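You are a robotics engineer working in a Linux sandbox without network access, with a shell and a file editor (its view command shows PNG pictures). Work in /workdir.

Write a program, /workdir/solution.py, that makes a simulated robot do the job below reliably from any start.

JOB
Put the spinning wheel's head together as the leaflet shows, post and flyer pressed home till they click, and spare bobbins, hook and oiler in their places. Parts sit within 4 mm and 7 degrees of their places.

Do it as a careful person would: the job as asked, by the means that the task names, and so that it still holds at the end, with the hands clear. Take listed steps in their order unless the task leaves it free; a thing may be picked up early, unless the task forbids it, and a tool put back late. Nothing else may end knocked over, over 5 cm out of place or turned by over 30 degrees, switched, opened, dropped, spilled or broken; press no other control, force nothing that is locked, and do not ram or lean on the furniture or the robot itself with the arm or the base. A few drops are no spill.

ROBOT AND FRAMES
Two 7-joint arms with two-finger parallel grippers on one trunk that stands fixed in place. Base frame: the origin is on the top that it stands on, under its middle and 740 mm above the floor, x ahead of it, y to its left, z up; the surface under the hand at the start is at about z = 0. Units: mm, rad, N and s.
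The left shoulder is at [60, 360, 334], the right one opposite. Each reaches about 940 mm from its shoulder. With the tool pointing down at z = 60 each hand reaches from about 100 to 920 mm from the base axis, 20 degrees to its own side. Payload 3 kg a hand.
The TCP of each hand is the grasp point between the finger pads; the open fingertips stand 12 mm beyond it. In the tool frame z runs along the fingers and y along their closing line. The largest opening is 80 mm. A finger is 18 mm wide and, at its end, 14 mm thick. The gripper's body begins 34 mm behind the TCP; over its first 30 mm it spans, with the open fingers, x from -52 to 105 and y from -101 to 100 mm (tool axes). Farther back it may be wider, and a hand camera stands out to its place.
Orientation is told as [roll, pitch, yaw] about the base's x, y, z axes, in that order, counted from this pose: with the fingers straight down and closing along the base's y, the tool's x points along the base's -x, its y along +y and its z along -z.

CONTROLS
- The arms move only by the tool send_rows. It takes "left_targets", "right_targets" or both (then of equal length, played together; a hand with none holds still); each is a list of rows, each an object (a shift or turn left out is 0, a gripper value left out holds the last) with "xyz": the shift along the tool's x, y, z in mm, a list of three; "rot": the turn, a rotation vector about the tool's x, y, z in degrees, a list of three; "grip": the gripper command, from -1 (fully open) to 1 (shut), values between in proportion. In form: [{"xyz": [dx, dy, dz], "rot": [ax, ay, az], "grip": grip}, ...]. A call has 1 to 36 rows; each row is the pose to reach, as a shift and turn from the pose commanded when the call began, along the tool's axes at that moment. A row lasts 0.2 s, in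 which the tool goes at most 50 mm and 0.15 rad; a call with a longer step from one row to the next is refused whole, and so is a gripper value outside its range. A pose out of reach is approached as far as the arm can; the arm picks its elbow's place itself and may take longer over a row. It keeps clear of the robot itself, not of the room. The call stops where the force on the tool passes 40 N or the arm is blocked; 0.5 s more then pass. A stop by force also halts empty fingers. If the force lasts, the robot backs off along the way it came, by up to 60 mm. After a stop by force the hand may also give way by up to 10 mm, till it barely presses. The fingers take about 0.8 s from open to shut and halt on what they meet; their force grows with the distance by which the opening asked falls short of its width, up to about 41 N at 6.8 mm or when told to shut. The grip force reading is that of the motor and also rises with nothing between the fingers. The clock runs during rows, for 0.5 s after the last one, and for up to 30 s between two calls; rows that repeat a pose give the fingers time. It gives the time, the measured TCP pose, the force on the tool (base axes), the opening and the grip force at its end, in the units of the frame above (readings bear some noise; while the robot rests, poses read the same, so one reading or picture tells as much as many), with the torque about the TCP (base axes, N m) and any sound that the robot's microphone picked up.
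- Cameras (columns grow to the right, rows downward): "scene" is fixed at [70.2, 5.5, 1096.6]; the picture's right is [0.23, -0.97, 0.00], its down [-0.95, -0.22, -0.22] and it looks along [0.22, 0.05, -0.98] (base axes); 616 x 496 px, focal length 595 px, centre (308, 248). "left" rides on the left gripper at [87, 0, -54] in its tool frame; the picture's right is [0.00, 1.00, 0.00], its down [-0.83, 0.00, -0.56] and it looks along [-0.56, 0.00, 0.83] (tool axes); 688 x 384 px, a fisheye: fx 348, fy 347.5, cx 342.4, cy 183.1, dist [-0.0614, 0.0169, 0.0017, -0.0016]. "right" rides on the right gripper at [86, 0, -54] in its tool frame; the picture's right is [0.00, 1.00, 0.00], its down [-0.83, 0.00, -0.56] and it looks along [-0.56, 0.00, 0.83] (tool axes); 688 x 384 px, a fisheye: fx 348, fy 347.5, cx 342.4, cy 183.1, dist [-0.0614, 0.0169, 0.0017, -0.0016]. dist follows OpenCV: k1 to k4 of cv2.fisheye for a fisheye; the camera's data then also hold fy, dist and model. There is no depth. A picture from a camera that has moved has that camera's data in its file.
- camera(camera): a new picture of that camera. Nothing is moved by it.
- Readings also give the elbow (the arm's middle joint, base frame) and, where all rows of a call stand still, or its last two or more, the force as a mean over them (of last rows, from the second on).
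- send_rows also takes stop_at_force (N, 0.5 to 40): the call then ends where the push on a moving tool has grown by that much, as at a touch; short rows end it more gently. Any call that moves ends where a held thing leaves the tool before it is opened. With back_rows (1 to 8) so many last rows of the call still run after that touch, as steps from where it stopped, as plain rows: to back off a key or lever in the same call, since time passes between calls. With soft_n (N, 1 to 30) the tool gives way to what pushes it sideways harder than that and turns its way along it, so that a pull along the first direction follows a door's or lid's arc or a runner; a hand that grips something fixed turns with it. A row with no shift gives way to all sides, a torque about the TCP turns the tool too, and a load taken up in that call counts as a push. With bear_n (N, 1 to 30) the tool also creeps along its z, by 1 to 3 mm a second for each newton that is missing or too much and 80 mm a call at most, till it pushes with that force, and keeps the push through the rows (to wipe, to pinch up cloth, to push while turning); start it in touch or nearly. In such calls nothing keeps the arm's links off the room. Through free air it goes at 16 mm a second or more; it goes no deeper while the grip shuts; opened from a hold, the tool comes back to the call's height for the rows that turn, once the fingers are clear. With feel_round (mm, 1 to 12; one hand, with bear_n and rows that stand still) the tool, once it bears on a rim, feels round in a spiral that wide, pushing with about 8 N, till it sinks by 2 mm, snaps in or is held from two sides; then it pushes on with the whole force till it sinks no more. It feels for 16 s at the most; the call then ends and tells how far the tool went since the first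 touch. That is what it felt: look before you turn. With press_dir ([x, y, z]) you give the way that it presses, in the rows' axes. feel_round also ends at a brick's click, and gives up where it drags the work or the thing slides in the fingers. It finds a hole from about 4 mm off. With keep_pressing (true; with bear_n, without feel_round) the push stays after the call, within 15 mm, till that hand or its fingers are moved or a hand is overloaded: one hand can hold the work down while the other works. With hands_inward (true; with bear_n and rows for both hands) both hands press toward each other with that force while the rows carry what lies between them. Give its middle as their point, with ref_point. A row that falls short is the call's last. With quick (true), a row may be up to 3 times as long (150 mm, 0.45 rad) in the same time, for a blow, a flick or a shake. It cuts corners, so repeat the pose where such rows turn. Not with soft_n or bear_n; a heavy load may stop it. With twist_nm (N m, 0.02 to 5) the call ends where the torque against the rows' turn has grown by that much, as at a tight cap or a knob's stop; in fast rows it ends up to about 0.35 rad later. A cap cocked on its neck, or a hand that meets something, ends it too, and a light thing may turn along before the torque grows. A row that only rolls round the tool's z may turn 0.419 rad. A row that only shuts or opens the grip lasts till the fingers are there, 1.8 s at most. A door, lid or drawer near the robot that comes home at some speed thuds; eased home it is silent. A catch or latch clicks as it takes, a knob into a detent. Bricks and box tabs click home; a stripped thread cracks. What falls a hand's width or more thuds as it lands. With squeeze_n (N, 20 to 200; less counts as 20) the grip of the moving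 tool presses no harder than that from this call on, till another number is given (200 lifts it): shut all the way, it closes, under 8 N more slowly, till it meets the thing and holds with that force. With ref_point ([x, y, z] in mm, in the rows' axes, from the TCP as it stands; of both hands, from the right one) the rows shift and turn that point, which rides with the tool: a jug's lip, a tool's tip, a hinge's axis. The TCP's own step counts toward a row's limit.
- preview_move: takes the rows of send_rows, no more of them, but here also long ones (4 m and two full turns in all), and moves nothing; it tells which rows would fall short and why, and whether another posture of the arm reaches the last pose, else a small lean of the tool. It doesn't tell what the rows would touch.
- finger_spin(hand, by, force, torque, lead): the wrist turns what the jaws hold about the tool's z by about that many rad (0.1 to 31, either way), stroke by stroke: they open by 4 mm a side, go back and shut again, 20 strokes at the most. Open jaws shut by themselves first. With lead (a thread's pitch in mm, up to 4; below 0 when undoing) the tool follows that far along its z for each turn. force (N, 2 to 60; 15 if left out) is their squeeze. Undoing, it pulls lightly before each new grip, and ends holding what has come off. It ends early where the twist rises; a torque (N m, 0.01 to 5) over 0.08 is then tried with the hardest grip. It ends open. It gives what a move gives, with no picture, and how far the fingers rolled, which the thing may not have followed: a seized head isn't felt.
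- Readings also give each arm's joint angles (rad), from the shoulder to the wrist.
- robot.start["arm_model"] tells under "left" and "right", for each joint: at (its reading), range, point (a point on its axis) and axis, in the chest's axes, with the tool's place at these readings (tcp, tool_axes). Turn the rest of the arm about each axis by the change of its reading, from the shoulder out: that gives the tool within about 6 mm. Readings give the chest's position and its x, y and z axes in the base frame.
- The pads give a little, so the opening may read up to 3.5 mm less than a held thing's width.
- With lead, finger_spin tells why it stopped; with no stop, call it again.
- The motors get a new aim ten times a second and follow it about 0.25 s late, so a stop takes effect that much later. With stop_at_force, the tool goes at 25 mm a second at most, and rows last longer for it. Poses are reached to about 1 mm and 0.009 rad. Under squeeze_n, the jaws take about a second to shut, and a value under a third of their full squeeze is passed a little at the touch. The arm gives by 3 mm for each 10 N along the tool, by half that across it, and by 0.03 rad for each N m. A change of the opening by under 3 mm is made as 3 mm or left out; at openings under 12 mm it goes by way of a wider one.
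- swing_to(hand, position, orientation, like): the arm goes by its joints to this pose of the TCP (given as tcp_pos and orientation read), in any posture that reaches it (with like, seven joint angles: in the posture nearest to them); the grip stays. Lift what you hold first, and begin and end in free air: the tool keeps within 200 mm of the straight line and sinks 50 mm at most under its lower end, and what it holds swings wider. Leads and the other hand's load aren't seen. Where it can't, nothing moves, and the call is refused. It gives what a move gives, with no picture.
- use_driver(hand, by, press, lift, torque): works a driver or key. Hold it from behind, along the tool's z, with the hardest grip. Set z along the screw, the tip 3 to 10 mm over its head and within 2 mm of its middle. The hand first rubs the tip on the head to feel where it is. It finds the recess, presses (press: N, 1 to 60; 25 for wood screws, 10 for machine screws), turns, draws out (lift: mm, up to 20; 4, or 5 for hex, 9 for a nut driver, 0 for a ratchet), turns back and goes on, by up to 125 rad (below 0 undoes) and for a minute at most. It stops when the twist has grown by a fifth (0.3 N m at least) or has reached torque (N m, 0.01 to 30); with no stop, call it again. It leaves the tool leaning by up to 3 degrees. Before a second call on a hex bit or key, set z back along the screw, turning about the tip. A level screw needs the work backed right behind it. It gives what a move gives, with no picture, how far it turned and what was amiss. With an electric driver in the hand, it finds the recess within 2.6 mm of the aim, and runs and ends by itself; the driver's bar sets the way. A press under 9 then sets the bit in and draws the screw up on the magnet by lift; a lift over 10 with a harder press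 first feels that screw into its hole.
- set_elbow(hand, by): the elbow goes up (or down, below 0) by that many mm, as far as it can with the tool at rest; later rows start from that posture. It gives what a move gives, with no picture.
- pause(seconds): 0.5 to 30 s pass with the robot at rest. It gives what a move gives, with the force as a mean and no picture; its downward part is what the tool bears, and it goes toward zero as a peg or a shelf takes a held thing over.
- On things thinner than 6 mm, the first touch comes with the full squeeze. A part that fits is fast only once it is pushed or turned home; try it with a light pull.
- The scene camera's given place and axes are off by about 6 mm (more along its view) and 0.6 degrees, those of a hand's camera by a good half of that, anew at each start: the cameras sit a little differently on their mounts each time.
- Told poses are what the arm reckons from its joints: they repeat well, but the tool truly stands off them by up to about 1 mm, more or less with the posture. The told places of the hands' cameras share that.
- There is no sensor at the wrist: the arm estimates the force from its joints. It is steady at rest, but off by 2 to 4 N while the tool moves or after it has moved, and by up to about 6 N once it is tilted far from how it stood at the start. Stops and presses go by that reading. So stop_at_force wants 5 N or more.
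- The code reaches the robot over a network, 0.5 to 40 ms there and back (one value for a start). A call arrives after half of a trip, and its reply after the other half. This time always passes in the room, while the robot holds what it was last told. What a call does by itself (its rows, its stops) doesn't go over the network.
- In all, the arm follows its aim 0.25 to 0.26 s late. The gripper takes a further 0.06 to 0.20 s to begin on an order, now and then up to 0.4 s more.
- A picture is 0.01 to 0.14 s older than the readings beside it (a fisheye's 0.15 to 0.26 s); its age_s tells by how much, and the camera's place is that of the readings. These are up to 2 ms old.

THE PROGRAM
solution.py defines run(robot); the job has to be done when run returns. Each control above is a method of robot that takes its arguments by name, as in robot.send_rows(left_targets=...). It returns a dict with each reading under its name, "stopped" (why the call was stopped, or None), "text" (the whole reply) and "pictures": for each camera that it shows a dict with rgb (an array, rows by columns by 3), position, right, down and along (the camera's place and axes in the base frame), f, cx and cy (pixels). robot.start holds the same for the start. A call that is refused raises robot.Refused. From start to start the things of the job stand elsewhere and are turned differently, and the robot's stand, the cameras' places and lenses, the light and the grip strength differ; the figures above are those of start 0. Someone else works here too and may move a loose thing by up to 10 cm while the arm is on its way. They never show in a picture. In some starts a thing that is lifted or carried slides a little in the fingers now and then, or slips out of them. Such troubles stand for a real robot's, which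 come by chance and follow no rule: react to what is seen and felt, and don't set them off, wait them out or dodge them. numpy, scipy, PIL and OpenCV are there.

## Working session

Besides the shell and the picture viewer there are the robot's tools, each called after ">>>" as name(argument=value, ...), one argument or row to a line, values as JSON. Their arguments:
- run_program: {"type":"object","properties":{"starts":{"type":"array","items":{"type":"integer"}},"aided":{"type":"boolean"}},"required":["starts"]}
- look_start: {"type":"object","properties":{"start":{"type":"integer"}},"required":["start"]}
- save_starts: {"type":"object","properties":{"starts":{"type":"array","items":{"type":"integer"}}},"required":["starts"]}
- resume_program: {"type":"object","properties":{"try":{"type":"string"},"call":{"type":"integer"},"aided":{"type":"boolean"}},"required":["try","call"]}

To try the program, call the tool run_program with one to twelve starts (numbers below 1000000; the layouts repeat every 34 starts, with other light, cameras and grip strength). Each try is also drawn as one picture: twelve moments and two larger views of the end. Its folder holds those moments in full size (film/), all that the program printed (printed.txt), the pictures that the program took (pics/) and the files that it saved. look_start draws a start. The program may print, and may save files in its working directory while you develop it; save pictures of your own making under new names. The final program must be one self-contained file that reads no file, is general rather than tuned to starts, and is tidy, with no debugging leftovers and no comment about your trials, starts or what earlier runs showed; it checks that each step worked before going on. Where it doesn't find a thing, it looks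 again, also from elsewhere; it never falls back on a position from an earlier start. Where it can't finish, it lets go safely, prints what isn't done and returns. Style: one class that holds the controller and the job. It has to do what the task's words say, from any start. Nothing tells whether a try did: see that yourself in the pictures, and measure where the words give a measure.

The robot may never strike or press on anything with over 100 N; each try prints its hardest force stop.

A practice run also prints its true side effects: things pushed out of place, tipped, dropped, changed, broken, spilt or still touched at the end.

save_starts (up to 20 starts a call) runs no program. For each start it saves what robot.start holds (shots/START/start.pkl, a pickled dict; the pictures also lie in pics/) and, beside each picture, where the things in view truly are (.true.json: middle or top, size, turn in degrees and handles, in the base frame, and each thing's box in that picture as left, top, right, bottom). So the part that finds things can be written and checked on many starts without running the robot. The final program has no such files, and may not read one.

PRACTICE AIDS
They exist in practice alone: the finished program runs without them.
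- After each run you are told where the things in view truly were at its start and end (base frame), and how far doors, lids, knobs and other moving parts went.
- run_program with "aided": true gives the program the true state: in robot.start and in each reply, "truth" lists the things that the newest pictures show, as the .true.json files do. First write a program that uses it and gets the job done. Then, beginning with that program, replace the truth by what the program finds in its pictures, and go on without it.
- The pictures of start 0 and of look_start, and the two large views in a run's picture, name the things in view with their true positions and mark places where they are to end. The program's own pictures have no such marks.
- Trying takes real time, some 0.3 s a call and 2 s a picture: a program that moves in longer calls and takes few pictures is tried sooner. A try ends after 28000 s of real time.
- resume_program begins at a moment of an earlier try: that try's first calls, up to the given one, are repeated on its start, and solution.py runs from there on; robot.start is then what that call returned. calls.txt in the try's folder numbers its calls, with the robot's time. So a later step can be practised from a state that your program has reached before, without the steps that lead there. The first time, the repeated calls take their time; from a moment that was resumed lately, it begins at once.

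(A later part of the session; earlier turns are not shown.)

```bash
cd /workdir/my; cat src/1_geom.py src/2_models.py
```

```text
"""Assemble the spinning wheel's head as its leaflet shows.

Every thing is known by a small solid model. The models are matched to the
pictures to find the things, and they serve to keep the arms clear of them.
Lengths are in mm; a pose is a 4 x 4 matrix; a part's own z runs along its axis.
"""
from collections import namedtuple
from contextlib import suppress
from copy import copy
from functools import partial
from heapq import merge
from itertools import islice, product
from types import SimpleNamespace

import cv2
import numpy as np
from scipy import ndimage
from scipy.spatial.transform import Rotation
from scipy.stats import theilslopes

X, Y, Z = np.eye(3)


# ---------------------------------------------------------------- poses

def shift(x=0.0, y=0.0, z=0.0):
    T = np.eye(4)
    T[:3, 3] = x, y, z
    return T


def turn(axis, degrees):
    T = np.eye(4)
    T[:3, :3] = Rotation.from_rotvec(np.radians(degrees) * np.asarray(axis, float)).as_matrix()
    return T


def twist(v):
    """The pose of a shift (three values) and a rotation vector (three more)."""
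    T = shift(*v[:3])
    T[:3, :3] = Rotation.from_rotvec(v[3:6]).as_matrix()
    return T


def untwist(T):
    return np.r_[T[:3, 3], Rotation.from_matrix(T[:3, :3]).as_rotvec()]


def inverse(T):
    out = np.zeros_like(T)
    out[..., :3, :3] = np.swapaxes(T[..., :3, :3], -1, -2)
    out[..., :3, 3] = -np.einsum('...ji,...j->...i', T[..., :3, :3], T[..., :3, 3])
    out[..., 3, 3] = 1
    return out


def carry(T, points):
    """Points (n, 3) taken through one pose or through a stack of poses."""
    return np.asarray(points, float) @ np.swapaxes(T[..., :3, :3], -1, -2) + T[..., None, :3, 3]


def spot(T, point=(0, 0, 0)):
    return T[..., :3, :3] @ np.asarray(point, float) + T[..., :3, 3]


def unit(v):
    return v / np.maximum(np.linalg.norm(v, axis=-1, keepdims=True), 1e-9)


def frame(origin, z, x_hint):
    z = unit(np.asarray(z, float))
    y = unit(np.cross(z, x_hint))
    T = shift(*origin)
    T[:3, :3] = np.c_[np.cross(y, z), y, z]
    return T


def levelled(T):
    """The nearest pose that stands flat on the table."""
    return frame(spot(T) * (1, 1, 0), Z, T[:3, 0])


def between(A, B, share):
    return A @ twist(share * untwist(inverse(A) @ B))


def angle(a, b):
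    return np.degrees(np.arccos(np.clip(np.sum(unit(a) * unit(b), -1), -1, 1)))


# ---------------------------------------------------------------- solids

Solid = namedtuple('Solid', 'pose half round top fillet corner stuff')
Rim = namedtuple('Rim', 'pose half round')
Solids = namedtuple('Solids', 'axes centre half round')


def box(x, y, z, stuff, fillet=0.0, corner=0.0, at=np.eye(4)):
    span = np.array([x, y, z], float)
    return Solid(at @ shift(*span.mean(1)), np.ptp(span, axis=1) / 2, False, 0.0, fillet, corner, stuff)


def rod(z0, z1, radius, stuff, top=None, fillet=0.0, at=np.eye(4)):
    """A cylinder along z, or a cone if the radius at its top is given."""
    half = np.array([radius, radius, (z1 - z0) / 2], float)
    return Solid(at @ shift(z=(z0 + z1) / 2), half, True, radius if top is None else top, fillet, 0.0, stuff)


def hole(at, width, length=None):
    """The rim of a round or oblong hole that opens toward the z of its pose."""
    return Rim(at, np.array([length or width, width]) / 2, length is None)


def pack(placed):
    """Pairs of a pose and a list of solids, as arrays."""
    poses = np.array([T @ s.pose for T, solids in placed for s in solids]).reshape(-1, 4, 4)
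    flat = [s for _, solids in placed for s in solids]
    half = np.array([[(s.half[0] + s.top) / 2] * 2 + [s.half[2]] if s.round else s.half for s in flat])
    return Solids(poses[:, :3, :3], poses[:, :3, 3], half.reshape(-1, 3), np.array([s.round for s in flat], bool))


def pick_out(solids, keep):
    return Solids(*(a[keep] for a in solids))


def local(solids, points):
    """Points (n, 3) in the axes of each solid: three arrays (n, m)."""
    origin = np.einsum('mji,mj->im', solids.axes, solids.centre)
    return [(points @ solids.axes[:, :, i].T - origin[i]).astype(np.float32) for i in range(3)]


def distances(solids, points):
    """Signed distance from each point to each solid."""
    x, y, z = local(solids, points)
    hx, hy, hz = solids.half.T.astype(np.float32)
    a = np.where(solids.round, np.hypot(x, y), np.abs(x)) - hx
    b = np.where(solids.round, np.float32(-1e4), np.abs(y) - hy)
    c = np.abs(z) - hz
    outside = np.sqrt(np.maximum(a, 0) ** 2 + np.maximum(b, 0) ** 2 + np.maximum(c, 0) ** 2)
    return outside + np.minimum(np.maximum(np.maximum(a, b), c), 0)


def clearance(solids, centres, radii, enough=40.0):
    """Least gap between each set of balls (k, n, 3) and the solids, at most `enough`."""
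    gaps = np.full(len(centres), float(enough))
    for i in range(0, len(centres), 16):
        points = centres[i:i + 16].reshape(-1, 3)
        reach = np.tile(radii, len(points) // len(radii))
        middle = (points.min(0) + points.max(0)) / 2
        span = (np.linalg.norm(points - middle, axis=1) + reach).max()
        near = pick_out(solids, distances(solids, middle[None])[0] < span + enough)
        if len(near.centre):
            gap = (distances(near, points).min(1) - reach).reshape(-1, len(radii)).min(1)
            gaps[i:i + 16] = np.minimum(gap, enough)
    return gaps


def hidden(solids, eye, points, slack=0.7):
    """Whether a solid lies on the line from each point to the eye."""
    if not len(points) or not len(solids.centre):
        return np.zeros(len(points), bool)
    start = local(solids, points + slack * unit(eye - points))
    step = [e - s for e, s in zip(local(solids, eye[None]), start)]
    half = np.maximum(solids.half.T - 0.15, 0.05).astype(np.float32)
    with np.errstate(divide='ignore', invalid='ignore'):
        ends = [((-h - s) / d, (h - s) / d) for h, s, d in zip(half, start, step)]
        enter, leave = [np.minimum(*e) for e in ends], [np.maximum(*e) for e in ends]
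        a = step[0] ** 2 + step[1] ** 2
        b = start[0] * step[0] + start[1] * step[1]
        root = np.sqrt(b * b - a * (start[0] ** 2 + start[1] ** 2 - half[0] ** 2))
        first = np.where(solids.round, (-b - root) / a, np.maximum(enter[0], enter[1]))
        last = np.where(solids.round, (-b + root) / a, np.minimum(leave[0], leave[1]))
        return (np.maximum(np.maximum(first, enter[2]), 0) < np.minimum(np.minimum(last, leave[2]), 1)).any(1)


def fill(solids, size=6.0):
    """Balls (x, y, z, radius) that cover the outside of some solids."""
    balls = []
    for s in solids:
        r = min(size, s.half[:2].min())
        inner = np.maximum(s.half - r, 0)
        axes = [np.linspace(-h, h, int(np.ceil(h / max(r, 3) * 1.2)) + 1) for h in inner]
        if s.round:
            ring = np.linspace(0, 2 * np.pi, max(int(inner[0] / r * 4), 1), endpoint=False)
            points = np.array([(inner[0] * np.cos(a), inner[0] * np.sin(a), z) for a in ring for z in axes[2]])
        else:
            points = np.stack(np.meshgrid(*axes), -1).reshape(-1, 3)
            points = points[(np.abs(points) >= inner - 1e-6).any(1)]
        balls.append(np.c_[carry(s.pose, points), np.full(len(points), r)])
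    return np.vstack(balls)


def lowest(solids):
    """The height of the lowest point of some solids."""
    up = np.abs(solids.axes[:, 2])
    of_rods = up[:, 2] * solids.half[:, 2] + np.hypot(up[:, 0], up[:, 1]) * solids.half[:, 0]
    return (solids.centre[:, 2] - np.where(solids.round, of_rods, np.sum(up * solids.half, 1))).min()
# ---------------------------------------------------------------- the things

Model = namedtuple('Model', 'solids rims')
ALONG_X = turn(Y, 90)
FLIP = turn(X, 180)
BASE_TOP, BOARD_TOP = 30.0, 20.0
MORTISE, OILER_HOLE, HOOK_HOLE = (-60, -40), (-115, 45), (-60, 45)
PIN_HOLES = (25, 45), (105, 45)
POST_TOP, BORE, TENON = 128.0, 96.0, 23.0
SHAFT, WHORL = 146.0, 24.0


def bobbin(stuff, radius):
    return Model([rod(-42.5, -35.3, 25.7, 'beech', fillet=2), rod(-35.3, 35.3, radius, stuff),
                  rod(35.3, 42.5, 25.7, 'beech', fillet=2)],
                 [hole(shift(z=42.5), 9.6), hole(FLIP @ shift(z=42.5), 9.6)])


def slab(length, width, height, stuff, fillet=0.0, corner=0.0, at=np.eye(4)):
    return box((-length / 2, length / 2), (-width / 2, width / 2), (0, height), stuff, fillet, corner, at)


PIN = Model([rod(-59, 58.5, 4, 'steel', fillet=0.5)], [])
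MODELS = {
    'base': Model([slab(290, 160, BASE_TOP, 'mahogany', 4, 20)],
                  [hole(shift(*MORTISE, BASE_TOP), 24.3, 30.4), hole(shift(*OILER_HOLE, BASE_TOP), 25.8),
                   hole(shift(*HOOK_HOLE, BASE_TOP), 15.8)] + [hole(shift(*p, BASE_TOP), 9.4) for p in PIN_HOLES]),
    'spindle board': Model([slab(220, 215, BOARD_TOP, 'beech', 1.7, 8), box((45, 57), (-82.5, -52.5), (20, 49), 'beech')],
                           [hole(shift(-75, 77.5, BOARD_TOP), 26.2), hole(shift(0, 2.5, BOARD_TOP), 9.6),
                            hole(shift(75, 2.5, BOARD_TOP), 24.4, 30.6)]),
    'bobbin board': Model([slab(220, 215, BOARD_TOP, 'beech', 1.7, 8)]
                          + [box((x, x + 6), (-22, 78), (20, 32), 'beech') for x in (-88, -30)], []),
    'post': Model([box((-18, 18), (-20, 20), (0, POST_TOP), 'mahogany', 4),
                   box((-15, 15), (-12, 12), (-TENON, 0), 'mahogany', 1)],
                  [hole(turn(Z, a) @ shift(18, 0, BORE) @ ALONG_X, d) for a in (0, 180) for d in (8.6, 17.3)]
                  + [hole(shift(z=POST_TOP), 9)]),
    'spindle': Model([rod(-24, -20.8, 21, 'beech'), rod(-20.8, -12.3, 15.2, 'beech'), rod(-12.3, -9.8, 26.8, 'beech'),
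                      rod(-9.8, -3, 19, 'beech'), rod(-3, 0, 27, 'beech'), rod(0, SHAFT, 4, 'steel', fillet=1.5)], []),
    'washer': Model([rod(-2.5, 2.5, 14, 'black', fillet=0.5)], [hole(shift(z=2.5), 10), hole(FLIP @ shift(z=2.5), 10)]),
    'empty bobbin': bobbin('beech', 10.3),
    'red bobbin': bobbin('red', 21.4),
    'green bobbin': bobbin('green', 21.4),
    'flyer': Model([box((-8.5, 8.5), (-43.5, 43.5), (0, 20), 'mahogany', 2), rod(20, 40, 8, 'brass'),
                    box((-5, 5), (-43.5, -33), (-80, 0), 'mahogany', 2), box((-5, 5), (33, 43.5), (-80, 0), 'mahogany', 2)],
                   [hole(FLIP, 9.5)]),
    'knob': Model([rod(-18, 0, 3.8, 'beech'), rod(0, 5, 6.7, 'beech', top=11), rod(5, 16.6, 11, 'beech'),
                   rod(16.6, 22, 11, 'beech', top=7)], []),
    'inner pin': PIN,
    'outer pin': PIN,
    'hook': Model([rod(0, 54, 7, 'blue', fillet=1), rod(54, 108, 0.8, 'steel')], []),
    'oiler': Model([rod(0, 50, 12, 'yellow', fillet=1), rod(50, 56, 12, 'yellow', top=6), rod(56, 63, 6, 'red'),
                    rod(63, 80, 6, 'red', top=1.6)], []),
}

TOPS = {'base': BASE_TOP, 'spindle board': BOARD_TOP, 'bobbin board': BOARD_TOP}

# The seats that the boards have for their parts.
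SEATS = {
    'spindle board': {'spindle': shift(-60.3, -67.5, 47) @ ALONG_X, 'hook': shift(-75, 2.5, 6),
                      'inner pin': shift(0, 77.5, 65), 'outer pin': shift(75, 77.5, 65)},
    'bobbin board': {'washer': shift(-85, -66.7, 25) @ ALONG_X, 'empty bobbin': shift(12.5, -65.5, 45.7) @ ALONG_X,
                     'flyer': shift(-16.8, 27.3, 38) @ ALONG_X,
                     'red bobbin': shift(70, 2.6, 62.5), 'green bobbin': shift(70, 77.6, 62.5)},
}

# How a thing may rest on a flat top: the tilt of its axis, and its roll about that axis.
UPRIGHT_OR_LYING = (0, 0), (90, 0)
RESTS = {'post': ((0, 0), (180, 0), (90, 0), (90, 90)), 'spindle': ((0, 0), (99, 0)), 'flyer': ((88, 0),),
         'knob': ((0, 0), (180, 0), (90, 0)), 'inner pin': ((90, 0),), 'outer pin': ((90, 0),),
         **dict.fromkeys(('washer', 'empty bobbin', 'red bobbin', 'green bobbin', 'hook', 'oiler'), UPRIGHT_OR_LYING),
         **dict.fromkeys(TOPS, ((0, 0),))}

# The tilts at which a part is set down, so that it neither rolls nor topples.
STEADY = {'post': (0, 90), 'knob': (0,), 'oiler': (0,), 'hook': (0, 90), 'spindle': (0,), 'washer': (0,),
          **dict.fromkeys(('empty bobbin', 'red bobbin', 'green bobbin'), (0,))}

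# Spots on the base and on a board where a part can be set down.
CLEARINGS = {'base': [(x, y, BASE_TOP) for x in (-15, 40, 95) for y in (-45, 0)],
             'spindle board': [(x, y, BOARD_TOP) for x in (-37, 37) for y in (-15, 35)]}

# Where the parts belong on the base.
POST = shift(*MORTISE, BASE_TOP)
AXLE = POST @ shift(-18, 0, BORE) @ ALONG_X
PLACES = {'post': POST, 'spindle': AXLE, 'washer': AXLE @ shift(z=38.5), 'empty bobbin': AXLE @ shift(z=83.5),
          'flyer': AXLE @ shift(z=130), 'knob': POST @ shift(z=POST_TOP),
          'inner pin': shift(*PIN_HOLES[0], 65), 'outer pin': shift(*PIN_HOLES[1], 65),
          'red bobbin': shift(*PIN_HOLES[0], 72.5), 'green bobbin': shift(*PIN_HOLES[1], 72.5),
          'oiler': shift(*OILER_HOLE, 6), 'hook': shift(*HOOK_HOLE, 6)}


def short_of(name, mm):
    """The shift that takes a part back along its way in."""
    return shift(z=-mm if name == 'spindle' else mm)


def ahead_of(name):
    """The parts that a part pushes along the spindle."""
    return THREADED[:THREADED.index(name)] if name in THREADED else ()


def mouth(name):
    """Where on the base a part's way in begins."""
    return spot(PLACES[name] @ short_of(name, PARTS[name].entry), PARTS[name].tip * Z)


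def combined(placed):
    """One model of several, each at its pose."""
    return Model(*([piece._replace(pose=T @ piece.pose) for T, model in placed for piece in model[kind]] for kind in (0, 1)))


def easel(front, width):
    """A leaflet on its stand, from the pose of the middle of its front edge, with x pointing back."""
    sides = -width / 2, width / 2
    return [box((0, 30), sides, (0, 300), 'paper', at=front @ turn(Y, 26.8)), box((40, 200), sides, (0, 70), 'paper', at=front),
            box((100, 170), sides, (0, 190), 'paper', at=front)]


def surroundings(wall, right, left):
    """The wall beyond the table, and the space behind the robot and off the table's ends, where furniture may stand unseen."""
    return [box((wall, 1000), (-3000, 3000), (-100, 2000), 'other'), box((-1000, -130), (-3000, 3000), (-100, 300), 'other'),
            box((-1000, 100), (left + 60, 3000), (-100, 500), 'other'), box((-1000, 100), (-3000, right - 60), (-100, 500), 'other')]


def middle_of(model):
    solids = pack([(np.eye(4), model.solids)])
    return np.average(solids.centre, 0, solids.half.prod(1))


def resting(model, tilt, roll):
    T = turn(Y, tilt) @ turn(Z, roll)
    return shift(*-spot(T, middle_of(model))[:2], -lowest(pack([(T, model.solids)]))) @ T


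def settled(model, T, tops):
    """The pose into which a part tips when it is let down on the table and on some flat solids."""
    balls, middle = fill(model.solids, 4), middle_of(model)
    tips = np.array([np.eye(4)] + [turn(axis, degrees) for axis in ANY_ROLL[::3, :3, 0] for degrees in (1.5, 5)])
    for _ in range(20):
        poses = shift(*spot(T, middle)) @ tips @ shift(*-spot(T, middle)) @ T
        centres = carry(poses, balls[:, :3])
        x, y, _ = local(tops, centres.reshape(-1, 3))
        above = (np.abs(x) < tops.half[:, 0]) & (np.abs(y) < tops.half[:, 1])
        ground = np.max(above * (tops.centre[:, 2] + tops.half[:, 2]), 1).reshape(len(poses), -1)
        lifts = np.max(ground + balls[:, 3] - centres[..., 2], 1)
        best = np.argmin(lifts - 0.2 * (np.arange(len(tips)) == 0))
        T = shift(z=lifts[best]) @ poses[best]
        if not best:
            break
    return T


# A hold is the tool's pose in a part's frame. With the fingers in the way, the part has to be let go
# `early` mm before it is home; a hold whose `early` is None serves only to move the part elsewhere.
# In a narrow place the fingers come in a pose that is `askew`, and turn the part as they shut.
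Hold = namedtuple('Hold', 'pose width cost early askew', defaults=[None])
# A part looks the same after any of its `turns`; its `tip`, a height on its axis, meets the way in `entry` mm before it is home.
Part = namedtuple('Part', 'holds turns squeeze tip entry')
ANY_ROLL = np.array([turn(Z, roll) for roll in range(0, 360, 15)])
HALF_TURNS = ANY_ROLL[::12]
REVERSIBLE = 'washer', 'empty bobbin', 'red bobbin', 'green bobbin', 'inner pin', 'outer pin'
THREADED = 'washer', 'empty bobbin', 'flyer'
ON_AXLE = 'spindle', *THREADED
GOES_ON = {'spindle': ['post'], 'knob': ['post'], 'red bobbin': ['inner pin'], 'green bobbin': ['outer pin'],
           **dict.fromkeys(THREADED, ['post', 'spindle'])}


def holds(height, width, pitches, cost=0.0, short=0.0, rolls=(0,), early=0.0):
    """Holds across a part: down its axis at pitch 0, else leaning over, with the camera on either side."""
    return [Hold(turn(Z, roll) @ shift(z=height) @ turn(Y, side * pitch + 180) @ shift(z=-short), width, cost, early)
            for pitch in pitches for side in ((1, -1) if pitch else (1,)) for roll in rolls]


def low_holds(height, width, pitches, cost, early=0.0):
    """Holds across a round part that keep the fingertips just off what it lies on."""
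    return [hold for pitch in pitches for hold in holds(
        height, width, [pitch], cost, 12 - (width / 2 - 1 - 7 * np.cos(np.radians(pitch))) / np.sin(np.radians(pitch)), early=early)]


def pinches(height, width, radius, cost=0.0, early=0.0):
    """Holds from the side that close along a part's axis."""
    return [Hold(frame((radius, 0, height), -X, side * Y), width, cost, early) for side in (1, -1)]


def skewed(straight, axis, degrees):
    """Holds for which the fingers come turned either way about an axis of the tool."""
    return [hold._replace(askew=hold.pose @ turn(axis, skew), cost=3, early=None) for hold in straight for skew in (degrees, -degrees)]


def opening(hold):
    return min(hold.width + (14 if hold.askew is None else 25), 80)


def post_holds(roll, width):
    def across(z, pitches):
        return holds(z, width, pitches, abs(z - 60) / 40, 9, [roll], None)

    return (holds(110, width, (0, 15, 30, 45, 60, 75), rolls=[roll]) + holds(85, width, (60, 75, 90), rolls=[roll])
            + holds(62, width, (60, 75, 90), 0.2, 6, [roll]) + [hold for z in (10, 37, 62, 90, 120) for hold in across(z, (55, 90, 125))]
            + skewed(across(20, (90,)) + across(62, (65, 90)) + across(100, (65, 90)), X, 17)
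            + skewed(across(8, (105, 120)) + across(120, (60, 75)), Z, 20))


POST_HANDLES = holds(60, 40, (60, 75, 90)) + holds(110, 40, (0, 30, 45, 60, 75)) + holds(110, 36, (0, 30, 45, 60, 75), rolls=[90])
SHAFT_HANDLES = holds(SHAFT - 2, 8, (45, 60, 75))
PIN_PART = Part(holds(48, 8, (0, 15, 30), 0.2) + holds(15, 8, (45, 60), 0.1) + holds(45, 8, (45, 60, 75, 90), 0.4)
                + low_holds(0, 8, (90,), 0.5, None) + low_holds(20, 8, (90, 75), 0.5) + low_holds(48, 8, (90, 75, 62), 1), ANY_ROLL, 200, -59, 24)
SPARE_BOBBIN = Part(holds(39, 52, (0, 15, 30, 45), short=3) + holds(20, 43, (45, 60, 75, 90), 0.6), ANY_ROLL, 200, -42.5, 94)
PARTS = {
    'post': Part(post_holds(0, 40) + post_holds(90, 36), HALF_TURNS, 200, -TENON, TENON),
    'spindle': Part(holds(-10, 54, (105, 120), short=-2) + holds(45, 8, (60, 75, 90, 105, 120), 0.5, early=64)
                    + holds(75, 8, (75, 90, 105), 0.9, early=94), ANY_ROLL, 200, SHAFT, SHAFT),
    'washer': Part(holds(5, 28, (90,), short=8, early=2.5) + holds(4, 28, (75,), short=10, early=5)
                   + holds(5, 28, (90,), 1.0, 8, early=72) + holds(4, 28, (75,), 1.0, 10, early=72)
                   + pinches(0, 5, 18.5, 0.8, 35) + holds(10.5, 28, (0,), 1.5, early=90), ANY_ROLL, 20, -2.5, 110),
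    'empty bobbin': Part(holds(0, 20.6, (90,)) + holds(-8, 20.6, (75,), 0.3) + holds(8, 20.6, (105,), 0.3)
                         + holds(39, 52, (30, 45, 60, 75, 90), 0.8) + holds(39, 52, (0,), 1.0, 3, early=None)
                         + pinches(39, 7.2, 25, 1.0) + pinches(-39, 7.2, 25, 1.5, 35), ANY_ROLL, 200, -42.5, 105),
    'flyer': Part(holds(31.5, 16, (90, 75), short=3, rolls=(0, 15, -15)) + holds(33, 16, (100, 108), 0.1, 4, (0, 10, -10))
                  + holds(35, 16, (60, 45), 0.4) + holds(31.5, 16, (90,), 0.5, 5.5) + holds(32.5, 16, (78,), 0.6, 7)
                  + [hold._replace(pose=shift(y=40.2) @ hold.pose) for hold in holds(-25, 14.2, (90,), 1, 7, (0, 180), None)],
                  HALF_TURNS, 200, 0, 16),
    'knob': Part(holds(16, 22, (0, 15)) + holds(17, 22, (30, 45, 60)) + holds(13, 22, (75, 90, 105), 0.3, 4)
                 + pinches(2, 40, 5, 0, None), ANY_ROLL, 20, -18, 18),
    'inner pin': PIN_PART,
    'outer pin': PIN_PART,
    'red bobbin': SPARE_BOBBIN,
    'green bobbin': SPARE_BOBBIN,
    'oiler': Part(holds(50, 24, (0, 15), early=4) + holds(47, 24, (30,), early=4) + holds(43, 24, (45, 60, 75), 0.1, early=4)
                  + holds(50, 24, (15, 30), 0.8, early=14) + low_holds(43, 24, (45, 60, 75, 90), 0.8, 14),
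                  ANY_ROLL, 20, 0, 24),
    'hook': Part(holds(46, 14, (40, 50, 60, 70, 80), early=4) + low_holds(42, 14, (45, 60, 75, 90), 0.8, 14)
                 + holds(85, 1.6, (0, 15, 30), 3.0), ANY_ROLL, 200, 0, 24),
}
```

```bash
cd /workdir/my; cat src/3_vision.py src/4_arm.py
```

```text
# ---------------------------------------------------------------- pictures

Outline = namedtuple('Outline', 'points outward along run weight')

# A tint is the logarithm of green over red and of blue over green, less that of the table.
# Each stuff has a range from matt to shiny, and a tolerance.
TABLE_TINT = -0.46, -0.87
TINTS = {'table': ((-0.04, -0.25), (0.03, 0.1), 0.03), 'beech': ((0.11, 0.2), (0.2, 0.4), 0.035),
         'mahogany': ((-0.35, 0.05), (-0.08, 0.6), 0.06), 'red': ((-1.3, 0.65), (-0.55, 0.45), 0.13),
         'green': ((1.05, -0.2), (0.7, 0.1), 0.13), 'blue': ((0.45, 0.75), (0.7, 1.05), 0.08),
         'yellow': ((0.12, -0.4), (0.21, -0.05), 0.045), 'brass': ((0.02, -0.3), (0.2, 0.0), 0.05),
         'steel': ((0.22, 0.45), (0.42, 0.8), 0.06), 'black': ((0.15, 0.35), (0.3, 0.7), 0.06),
         'paper': ((0.35, 0.68), (0.42, 0.83), 0.06)}


def sought(names, model, pose, sigma, axes, hand=None):
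    """A model to be matched, and how many mm and degrees it may be off along some axes; if held, in the tool's frame."""
    return SimpleNamespace(names=names, model=model, pose=pose, hand=hand, axes=axes, focus=None,
                           sigma=np.r_[sigma[:3], np.radians(sigma[3:])])


def read_picture(picture):
    """A picture with its lens and its told pose."""
    left, _, right = np.linalg.svd(np.array([picture['right'], picture['down'], picture['along']], float).T)
    told = shift(*picture['position'])
    told[:3, :3] = left @ right
    return SimpleNamespace(
        rgb=picture['rgb'], image=cv2.GaussianBlur(picture['rgb'].astype(np.float32), (0, 0), 0.7), told=told,
        focal=np.array([picture['f'], picture.get('fy', picture['f'])]),
        centre=np.array([picture['cx'], picture['cy']], float),
        lens=np.array(picture['dist']) if picture.get('model') == 'fisheye' else None)


def tints(rgb):
    return np.diff(np.log(cv2.GaussianBlur(rgb.astype(np.float32), (0, 0), 1.0) + 8), axis=2)


def table_tint(rgb):
    """The tint of the table, which is the most common one near its usual value."""
    values, tint = tints(rgb)[::4, ::4].reshape(-1, 2), np.array(TABLE_TINT)
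    for width in (0.07, 0.05, 0.04, 0.03, 0.03, 0.03):
        weights = np.exp(-0.5 * np.sum(((values - tint) / (width, 3 * width)) ** 2, 1)) + 1e-9
        tint = np.average(values, 0, weights)
    return tint.astype(np.float32)


def likeness(tint, stuff):
    """From 0 to 1, how much tints look like a stuff."""
    matt, shiny, tolerance = TINTS[stuff]
    scale = np.float32([tolerance, 3 * tolerance])
    off, way = (tint - np.float32(matt)) / scale, np.float32(np.subtract(shiny, matt)) / scale
    off = off - np.clip(off @ way / (way @ way), 0, 1)[..., None] * way
    return np.exp(-0.5 * np.sum(off * off, -1))


def bend(lens, theta):
    t2 = theta * theta
    return theta * (1 + t2 * (lens[0] + t2 * (lens[1] + t2 * (lens[2] + t2 * lens[3]))))


def project(view, seen):
    """Pixels of points that are given in the camera's axes."""
    r = np.hypot(seen[..., 0], seen[..., 1]) + 1e-9
    if view.lens is None:
        scale = 1 / np.maximum(seen[..., 2], 1e-3)
    else:
        scale = bend(view.lens, np.minimum(np.arctan2(r, seen[..., 2]), 1.4)) / r
    return seen[..., :2] * scale[..., None] * view.focal + view.centre


def in_picture(view, pixels, border=3):
    rows, columns = view.image.shape[:2]
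    inside = (pixels > border).all(-1) & (pixels[..., 0] < columns - 1 - border) & (pixels[..., 1] < rows - 1 - border)
    if view.lens is not None:
        inside &= np.linalg.norm(pixels - view.centre, axis=-1) < 345 - border
    return inside


def sample(image, pixels):
    """Values of an image at any array of pixel positions."""
    flat = pixels.reshape(-1, 2).astype(np.float32)
    padded = np.zeros(((len(flat) // 1024 + 1) * 1024, 2), np.float32)
    padded[:len(flat)] = flat
    values = cv2.remap(image, padded.reshape(-1, 1024, 2), None, cv2.INTER_LINEAR, borderMode=cv2.BORDER_REPLICATE)
    return values.reshape(len(padded), -1)[:len(flat)].reshape(pixels.shape[:-1] + image.shape[2:])


def perimeter(half, is_round, corner, step):
    """Runs of points and outward normals round a circle or a rectangle."""
    def arc(centre, radius, start, sweep):
        count = max(int(radius * sweep / step), 4)
        a = start + (np.arange(count) + 0.5) * sweep / count
        normals = np.c_[np.cos(a), np.sin(a), np.zeros(count)]
        return centre + radius * normals, normals

    if is_round:
        return [arc(np.zeros(3), half[0], 0, 2 * np.pi)]
    runs = []
    for quarter, (normal, side) in enumerate(((X, Y), (Y, -X), (-X, -Y), (-Y, X))):
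        reach, length = np.abs(normal[:2]) @ half[:2], np.abs(side[:2]) @ half[:2] - max(corner, 1)
        s = np.linspace(-length, length, max(int(2 * length / step), 3))[:, None]
        runs.append((normal * reach + s * side, np.tile(normal, (len(s), 1))))
        if corner:
            runs.append(arc(normal * (reach - corner) + side * length, corner, quarter * np.pi / 2, np.pi / 2))
    return runs


def outline(model, eye, step):
    """Points along the edges that a model shows to an eye, both in the model's frame."""
    runs = []

    def edge(at, e, points, first, second, fillet, is_hole=False):
        along = np.cross(first, second)
        sight = e - points
        facing = (np.sum(first * sight, 1) > 0).astype(int) + (np.sum(second * sight, 1) > 0)
        outward = unit(np.cross(along, sight))
        outward *= np.where(np.sum(outward * (first + second), 1) < 0, -1, 1)[:, None]
        bulge = np.where((facing == 2)[:, None], unit(first + second), outward)
        weight = np.where(facing == 0, 0, np.where((facing == 1) | is_hole, 1, 0.4))
        if is_hole:
            weight = weight * (e[2] > 0)
        keep(at, points + fillet * (bulge - first - second), outward, along, weight)

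    def keep(at, points, outward, along, weight):
        runs.append((carry(at, points), outward @ at[:3, :3].T, along @ at[:3, :3].T,
                     np.full(len(points), len(runs)), weight))

    for s in model.solids:
        e = spot(inverse(s.pose), eye)
        for end in (-1, 1):
            half = np.array([s.top, s.top]) if s.round and end > 0 else s.half
            for points, normals in perimeter(half, s.round, s.corner, step):
                edge(s.pose, e, points + end * s.half[2] * Z, np.tile(end * Z, (len(points), 1)), normals, s.fillet)
        length = max(s.half[2] - s.fillet - 0.5, 0.5)
        z = np.linspace(-length, length, max(int(2 * length / step), 3))[:, None]
        ones = np.ones_like(z)
        if s.round:
            slope, middle = (s.top - s.half[0]) / (2 * s.half[2]), (s.top + s.half[0]) / 2
            ratio = (middle + slope * e[2]) / max(np.hypot(e[0], e[1]), 1e-6)
            for a in np.arctan2(e[1], e[0]) + np.array([-1, 1]) * np.arccos(ratio) if abs(ratio) < 1 else ():
                radial = np.array([np.cos(a), np.sin(a), 0])
                keep(s.pose, (middle + slope * z) * radial + z * Z, ones * unit(radial - slope * Z),
                     ones * unit(Z + slope * radial), ones[:, 0])
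        elif not s.corner:
            for a, b in ((1, 1), (1, -1), (-1, 1), (-1, -1)):
                edge(s.pose, e, s.half * (a, b, 0) + z * Z, ones * a * X, ones * b * Y, s.fillet)
    for rim in model.rims:
        e = spot(inverse(rim.pose), eye)
        for points, normals in perimeter(rim.half, rim.round, 0, step):
            edge(rim.pose, e, points, np.tile(Z, (len(points), 1)), -normals, 0, True)
    whole = Outline(*(np.concatenate(column) for column in zip(*runs)))
    return Outline(*(column[whole.weight > 0] for column in whole))


def drawn(view, seen, outward, along):
    """Pixels and unit normals of an outline that is given in the camera's axes."""
    pixels = project(view, seen)
    tangent = project(view, seen + 0.1 * along) - pixels
    normals = unit(np.stack([tangent[..., 1], -tangent[..., 0]], -1))
    side = np.sum(normals * (project(view, seen + 0.1 * outward) - pixels), -1)
    return pixels, normals * np.where(side < 0, -1, 1)[..., None]


def edge_profiles(view, pixels, normals, run, reach):
    """Contrast across each outline point, every half pixel; a change of hue counts more than one of light."""
    offsets = np.arange(-reach - 1.5, reach + 1.6, 0.5)
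    colours = sample(view.image, pixels[:, None] + offsets[:, None] * normals[:, None])
    total, count = colours.copy(), np.ones((len(run), 1, 1), np.float32)
    for k in (1, 2, 3):
        linked = ((run[k:] == run[:-k]) & (np.linalg.norm(pixels[k:] - pixels[:-k], axis=1) < 3 * k))[:, None, None]
        total[k:] += linked * colours[:-k]
        total[:-k] += linked * colours[k:]
        count[k:] += linked
        count[:-k] += linked
    colours = total / count
    change, mean = (colours[:, 4:] - colours[:, :-4]), colours.mean(1, keepdims=True)
    light = np.sum(change * unit(mean), -1)
    hue = np.maximum(np.sum(change ** 2, -1) - light ** 2, 0)
    return offsets[2:-2], np.sqrt(light ** 2 + 5 * hue) / (np.linalg.norm(mean, axis=-1) + 40)


def nearest_edges(view, pixels, normals, run, reach):
    """How far along its normal each outline point is from an edge in the picture, and how clear that edge is."""
    offsets, contrast = edge_profiles(view, pixels, normals, run, reach)
    before, here, after = contrast[:, :-2], contrast[:, 1:-1], contrast[:, 2:]
    offsets = offsets[1:-1]
    clear = np.where((here >= before) & (here > after), here ** 2 / (here ** 2 + 0.07 ** 2), 0)
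    best = np.argmax(clear * np.exp(-0.7 * (offsets / reach) ** 2), 1)
    rows = np.arange(len(best))
    a, b, c = before[rows, best], here[rows, best], after[rows, best]
    return offsets[best] + 0.25 * (a - c) / np.minimum(a - 2 * b + c, -1e-6) * (clear[rows, best] > 0), clear[rows, best]


def silhouettes(view, eye, placed):
    """The pixels that some solids cover, each list of them at its pose."""
    mask = np.zeros(view.image.shape[:2], np.uint8)
    for T, solids in placed:
        for s in solids:
            ring = np.vstack([points for points, _ in perimeter(s.half, s.round, 0, s.half[:2].max() / 4)])
            seen = carry(inverse(eye) @ T @ s.pose, np.vstack([ring + z * s.half[2] * Z for z in np.linspace(-1, 1, 5)]))
            seen = seen[seen[:, 2] > 0.2 * np.linalg.norm(seen, axis=1)]
            if len(seen):
                cv2.fillConvexPoly(mask, cv2.convexHull(project(view, seen).round().astype(np.int32)), 1)
    return cv2.dilate(mask, np.ones((3, 3))) > 0


def template(model, T, cell):
    """Points just within a resting model and just beside it, by stuff and height; those beside it weigh against."""
    solids = pack([(T, model.solids)])
    reach = np.abs(solids.axes) @ solids.half[..., None]
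    low, high = (solids.centre - reach[..., 0]).min(0), (solids.centre + reach[..., 0]).max(0)
    flat = np.stack(np.meshgrid(*(np.arange(low[i] - 4 * cell, high[i] + 4 * cell, cell / 2) for i in (0, 1))), -1).reshape(-1, 2)
    heights = np.arange(high[2] - 3, 0, -max(high[2] / 7, 8)) if high[2] > 8 else [high[2] / 2]
    stuffs = np.array([s.stuff for s in model.solids])
    layers, covered = [], np.zeros(len(flat), bool)
    for z in heights:
        gaps = distances(solids, np.c_[flat, np.full(len(flat), z)])
        for stuff in np.unique(stuffs):
            gap = gaps[:, stuffs == stuff].min(1)
            within, beside = (gap < 0.5) & ~covered, (gap > 0.7 * cell) & (gap < 3 * cell) & ~covered
            if within.any() and beside.any():
                share = np.sqrt(within.sum())
                weights = share * (within / within.sum() - beside / beside.sum())
                layers.append((stuff, z, flat[within | beside], weights[within | beside]))
        covered |= gaps.min(1) < -3
    total = sum(weights[weights > 0].sum() for *_, weights in layers)
    return [(stuff, z, points, weights / total) for stuff, z, points, weights in layers]


def chart(area, cell):
    """The x and y of a grid over an area."""
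    return np.dstack(np.meshgrid(*(np.arange(*span, cell, dtype=np.float32) for span in area), indexing='ij'))


def around(points, margin):
    """The area about some points."""
    return tuple(zip(points.min(0)[:2] - margin - 20, points.max(0)[:2] + margin + 20))
# ---------------------------------------------------------------- the arms

HANDS = 'left', 'right'
POINTING_DOWN = np.diag([-1.0, 1.0, -1.0])
CAMERA_MOUNT = frame((86.6, 0, -53.9), (-0.5624, 0, 0.8269), Y)

# Link lengths (along, offset, twist in quarter turns) and how each arm counts its joints.
LINKS = (0, 0, 0), (0, 0, -1), (0, 316, 1), (82.5, 0, 1), (-82.5, 384, -1), (0, 0, 1), (88, 207, 1)
JOINT_SIGN = {'left': np.array([-1, 1, -1, -1, -1, -1, -1.0]), 'right': np.array([1, 1, 1, -1, 1, -1, 1.0])}
JOINT_ZERO = np.array([0, 0, 0, 0, 0, np.pi, np.pi])

# Balls (link, x, y, z, radius) that cover the right arm from the shoulder to the wrist; the left is its mirror image.
ARM_BALLS = np.array([
    (0, 0, -65, 0, 60), (0, 0, -25, -60, 60), (0, 0, 0, -120, 60), (0, 0, 0, -170, 60),
    (1, 0, 0, 25, 58), (1, 0, 0, 70, 58), (1, 0, -65, 30, 58), (1, 0, -120, 0, 58), (1, 0, -170, 0, 58),
    (2, 0, 0, -110, 60), (2, 20, 10, -60, 56), (2, 82, 55, 0, 56), (2, 82, 20, 0, 56),
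    (3, 0, 0, 20, 56), (3, 0, 0, 55, 56), (3, -45, 35, 25, 56), (3, -82, 70, 0, 58), (3, -82, 110, 0, 58),
    (4, 0, 0, -225, 58), (4, 0, 45, -180, 48), (4, 0, 80, -135, 34), (4, 0, 85, -95, 36), (4, 0, 85, -55, 40),
    (4, 0, 75, 0, 54), (4, 0, 45, 0, 54),
    (5, 0, 0, 0, 52), (5, 45, 10, 0, 52), (5, 88, 35, 0, 48), (5, 88, -10, 0, 48),
    (6, 0, 0, -160, 47), (6, 0, 0, -135, 47),
    (6, 12, -72, -126, 24), (6, -12, -72, -126, 24), (6, 0, -48, -130, 34), (6, 0, 66, -122, 24)], float)
ARM_LINK = ARM_BALLS[:, 0].astype(int)
MIRROR = {'left': np.where(ARM_LINK[:, None] % 2, (1, 1, -1), (1, -1, 1)), 'right': 1}

HAND_BODY = [box((-21, 21), (-103, 103), (-110, -34), 'robot'), box((-54, -21), (-15, 15), (-82, -43), 'black')]
CAMERA_BODY = [box((73, 104), (-14, 14), (-85, -52), 'black'), box((21, 73), (-8, 8), (-98, -73), 'black')]
HAND_BALLS = np.array(
    [(x, y, -40, 6) for x in (-15, 15) for y in np.linspace(-97, 97, 19)]
    + [(x, y, z, 7) for x in (-15, 15) for y in (-96, 96) for z in (-54, -70)]
    + [(0, y, z, r) for y in np.linspace(-80, 80, 9) for z, r in ((-55, 22), (-88, 27))]
    + [(x, y, z, 5) for x in (-49, -34) for y in (-10, 10) for z in (-48, -62, -77)] + [(-40, 0, -60, 16)]
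    + [(x, y, z, 4.5) for x, z in ((75.5, -62.5), (84, -57), (92.5, -52), (98, -59.5), (103, -67.5)) for y in (-10, 0, 10)]
    + [(89, 0, -69, 16), (68, 0, -79, 9), (50, 0, -86, 9), (32, 0, -92, 12)], float)

HAND_HULL = np.array([(0, y, -70, 42) for y in (-68, -23, 23, 68)] + [(0, y, -8, 24) for y in (-40, 0, 40)]
                     + [(94, 0, -65, 24), (-36, 0, -62, 26)], float)

# The camera's mast and the arms' feet.
STAND = ([rod(0, 75, 50, 'robot'), box((-110, 78), (-30, 30), (70, 105), 'robot'),
          rod(0, 900, 20, 'robot', at=shift(z=95) @ turn(Y, -12))]
         + [rod(0, 300, 60, 'robot', at=shift(60, y)) for y in (-360, 360)]
         + [rod(0, 130, 76, 'robot', at=shift(60, y)) for y in (-360, 360)]
         + [box((-98, 60), (y - 97, y + 97), (0, 110), 'robot') for y in (-360, 360)])
TRUNK = pack([(np.eye(4), STAND)])
TABLE_TOP = box((-70, 800), (-3000, 3000), (-100, 0), 'table')


def finger_balls(width):
    section = (3.2, 9, 3), (7, 9, 3), (11, 9, 3), (3.2, 2, 3), (11, 2, 3), (3.2, -4, 3), (11, -4, 3), \
        (14, -11, 4.5), (18, -18, 5), (20, -27, 6.5)
    return np.array([(x * (max(r + 5, 9.2) - r), side * (width / 2 + y), z, r)
                     for side in (-1, 1) for x in (-1, 0, 1) for y, z, r in section])


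def finger_solids(width):
    solids = []
    for side in (np.eye(4), turn(Z, 180)):
        at = side @ shift(y=width / 2)
        solids += [box((-9, 9), (0, 9), (-6, 12), 'black', at=at), box((-9, 9), (9, 14), (-6, 12), 'robot', at=at),
                   box((-11, 11), (-6, 6), (-12, 10), 'robot', at=at @ shift(0, 15, -11) @ turn(X, 32)),
                   box((-11, 11), (12, 27), (-36, -17), 'robot', at=at)]
    return solids


def link_poses(arm, joints):
    """The poses (n, 7, 4, 4) of an arm's links; the last is the tool's."""
    q = np.atleast_2d(joints) * arm.sign + JOINT_ZERO
    cos, sin = np.cos(q)[..., None], np.sin(q)[..., None]
    x, y, z, p = (np.tile(v, (len(q), 1)) for v in (X, Y, Z, arm.shoulder))
    poses = np.zeros((len(q), 7, 4, 4))
    poses[..., 3, 3] = 1
    for i, (along, offset, quarter) in enumerate(LINKS):
        if quarter:
            y, z = quarter * z, -quarter * y
        p = p + along * x + offset * z
        x, y = cos[:, i] * x + sin[:, i] * y, cos[:, i] * y - sin[:, i] * x
        poses[:, i, :3] = np.stack([x, y, z, p], -1)
    return poses


def postures(arm, tools, count=72):
    """All joint sets (n, k, 7) that reach the tool poses, and each one's room to its limits."""
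    def dot(a, b):
        return np.sum(a * b, -1)

    last = np.linspace(arm.low[6], arm.high[6], count + 2)[1:-1] * arm.sign[6] + JOINT_ZERO[6]
    tx, ty, tz, tp = (tools[:, None, :3, i] for i in range(4))
    x6 = np.cos(last)[:, None] * tx - np.sin(last)[:, None] * ty
    wrist = tp - 207 * tz - 88 * x6 - arm.shoulder
    a, b = 384 * 316 - 82.5 ** 2, 82.5 * 700
    sets = []
    with np.errstate(invalid='ignore'):
        q4 = -np.arctan2(b, a) - np.arccos((dot(wrist, wrist) - 316 ** 2 - 384 ** 2 - 2 * 82.5 ** 2) / (2 * np.hypot(a, b)))
        c4, s4 = np.cos(q4)[..., None], np.sin(q4)[..., None]
        across, along = 316 * s4 + 82.5 * c4 - 82.5, 316 * c4 - 82.5 * s4 + 384
        wx, wy = dot(wrist, x6), dot(wrist, -tz)
        for wrist_side in (1, -1):
            q6 = np.arctan2(wx, wy) + wrist_side * np.arccos(along[..., 0] / np.hypot(wx, wy))
            c6, s6 = np.cos(q6)[..., None], np.sin(q6)[..., None]
            y4, x5 = s6 * x6 - c6 * tz, c6 * x6 + s6 * tz
            x4 = (wrist - along * y4) / across
            q5 = np.arctan2(-dot(x5, np.cross(x4, y4)), dot(x5, x4))
            x3, z3 = c4 * x4 - s4 * y4, s4 * x4 + c4 * y4
            for lean in (1, -1):
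                q2, q1 = lean * np.arccos(z3[..., 2]), np.arctan2(lean * z3[..., 1], lean * z3[..., 0])
                ahead = x3[..., 0] * np.cos(q1) + x3[..., 1] * np.sin(q1)
                q3 = np.arctan2(x3[..., 1] * np.cos(q1) - x3[..., 0] * np.sin(q1), ahead * np.cos(q2) - x3[..., 2] * np.sin(q2))
                sets.append(np.stack([q1, q2, q3, q4, q5, q6, np.broadcast_to(last, q1.shape)], -1))
    middle = (arm.low + arm.high) / 2
    joints = ((np.concatenate(sets, 1) - JOINT_ZERO) * arm.sign - middle + np.pi) % (2 * np.pi) - np.pi + middle
    room = np.minimum(joints - arm.low, arm.high - joints).min(-1)
    return joints, np.nan_to_num(room, nan=-1.0)


def apart(a, b):
    """How far two postures are from each other."""
    return np.linalg.norm((a - b) * (1.0, 1.0, 0.8, 0.8, 0.4, 0.4, 0.25), axis=-1)


def strain(arm, joints):
    """How awkward postures are: near a limit, stretched out, or with the elbow far round."""
    room = np.minimum(joints - arm.low, arm.high - joints)
    return (np.sum(np.maximum(0.45 - room, 0) ** 2, -1) * 12 + 6 * np.maximum(1.2 - joints[..., 3], 0) ** 2
            + 0.15 * joints[..., 2] ** 2 + 0.12 * joints[..., 4] ** 2 + 0.1 * joints[..., 0] ** 2)


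def jacobian(arm, links):
    """How the tool moves with each joint; a turn counts as the way of a point 300 mm out."""
    axes = links[..., :3, 2] * arm.sign[:, None]
    return np.swapaxes(np.concatenate([np.cross(axes, links[..., 6:, :3, 3] - links[..., :3, 3]), 300 * axes], -1), -1, -2)


def follow(arm, joints, tools):
    """The joint sets by which an arm runs through tool poses with least motion, or None."""
    q, path = np.array(joints, float), []
    for goal in tools:
        for _ in range(8):
            links = link_poses(arm, q)[0]
            error = np.r_[goal[:3, 3] - links[6, :3, 3],
                          300 * Rotation.from_matrix(goal[:3, :3] @ links[6, :3, :3].T).as_rotvec()]
            if np.abs(error).max() < 0.3:
                break
            J = jacobian(arm, links)
            q = q + np.clip(J.T @ np.linalg.solve(J @ J.T + 25 * np.eye(6), error), -0.3, 0.3)
        else:
            return None
        path.append(q)


def relax(arm, joints):
    """The least awkward posture near the given one that holds the tool in the same pose."""
    tool = link_poses(arm, joints)[:, 6]
    q, room = (a[0] for a in postures(arm, tool, 500))
    near = (room > 0.02) & (np.abs(q - joints).max(1) < 0.3)
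    return q[near][np.argmin(strain(arm, q[near]))] if near.any() else joints


def arm_balls(hand, links):
    """Centres (n, m, 3) of an arm's balls, from its link poses."""
    at = links[:, ARM_LINK]
    return np.einsum('nmij,mj->nmi', at[..., :3, :3], ARM_BALLS[:, 1:4] * MIRROR[hand]) + at[..., :3, 3]


def ball_gaps(centres, radii, others, other_radii):
    """Least gap between two sets of balls, for each of n postures."""
    spans = np.linalg.norm(centres[:, :, None] - others[:, None], axis=-1)
    return (spans - radii[:, None] - other_radii).min((1, 2))


def shortened(chain, advance):
    """A chain of postures without its first one and without those that can be skipped."""
    way = []
    while len(chain) > 1:
        chain = chain[next(k for k in range(len(chain) - 1, 0, -1) if k == 1 or advance(chain[0], chain[k]) is chain[k]):]
        way.append(chain[0])
    return way


def subdivide(poses, step=15.0, degrees=5.0):
    """Poses in short steps along straight lines through the given ones, the first left out."""
    fine = []
    for A, B in zip(poses, poses[1:]):
        change = untwist(inverse(A) @ B)
        count = int(max(np.linalg.norm(change[:3]) / step, np.degrees(np.linalg.norm(change[3:])) / degrees)) + 1
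        fine += [A @ twist(change * (i + 1) / count) for i in range(count)]
    return fine
```

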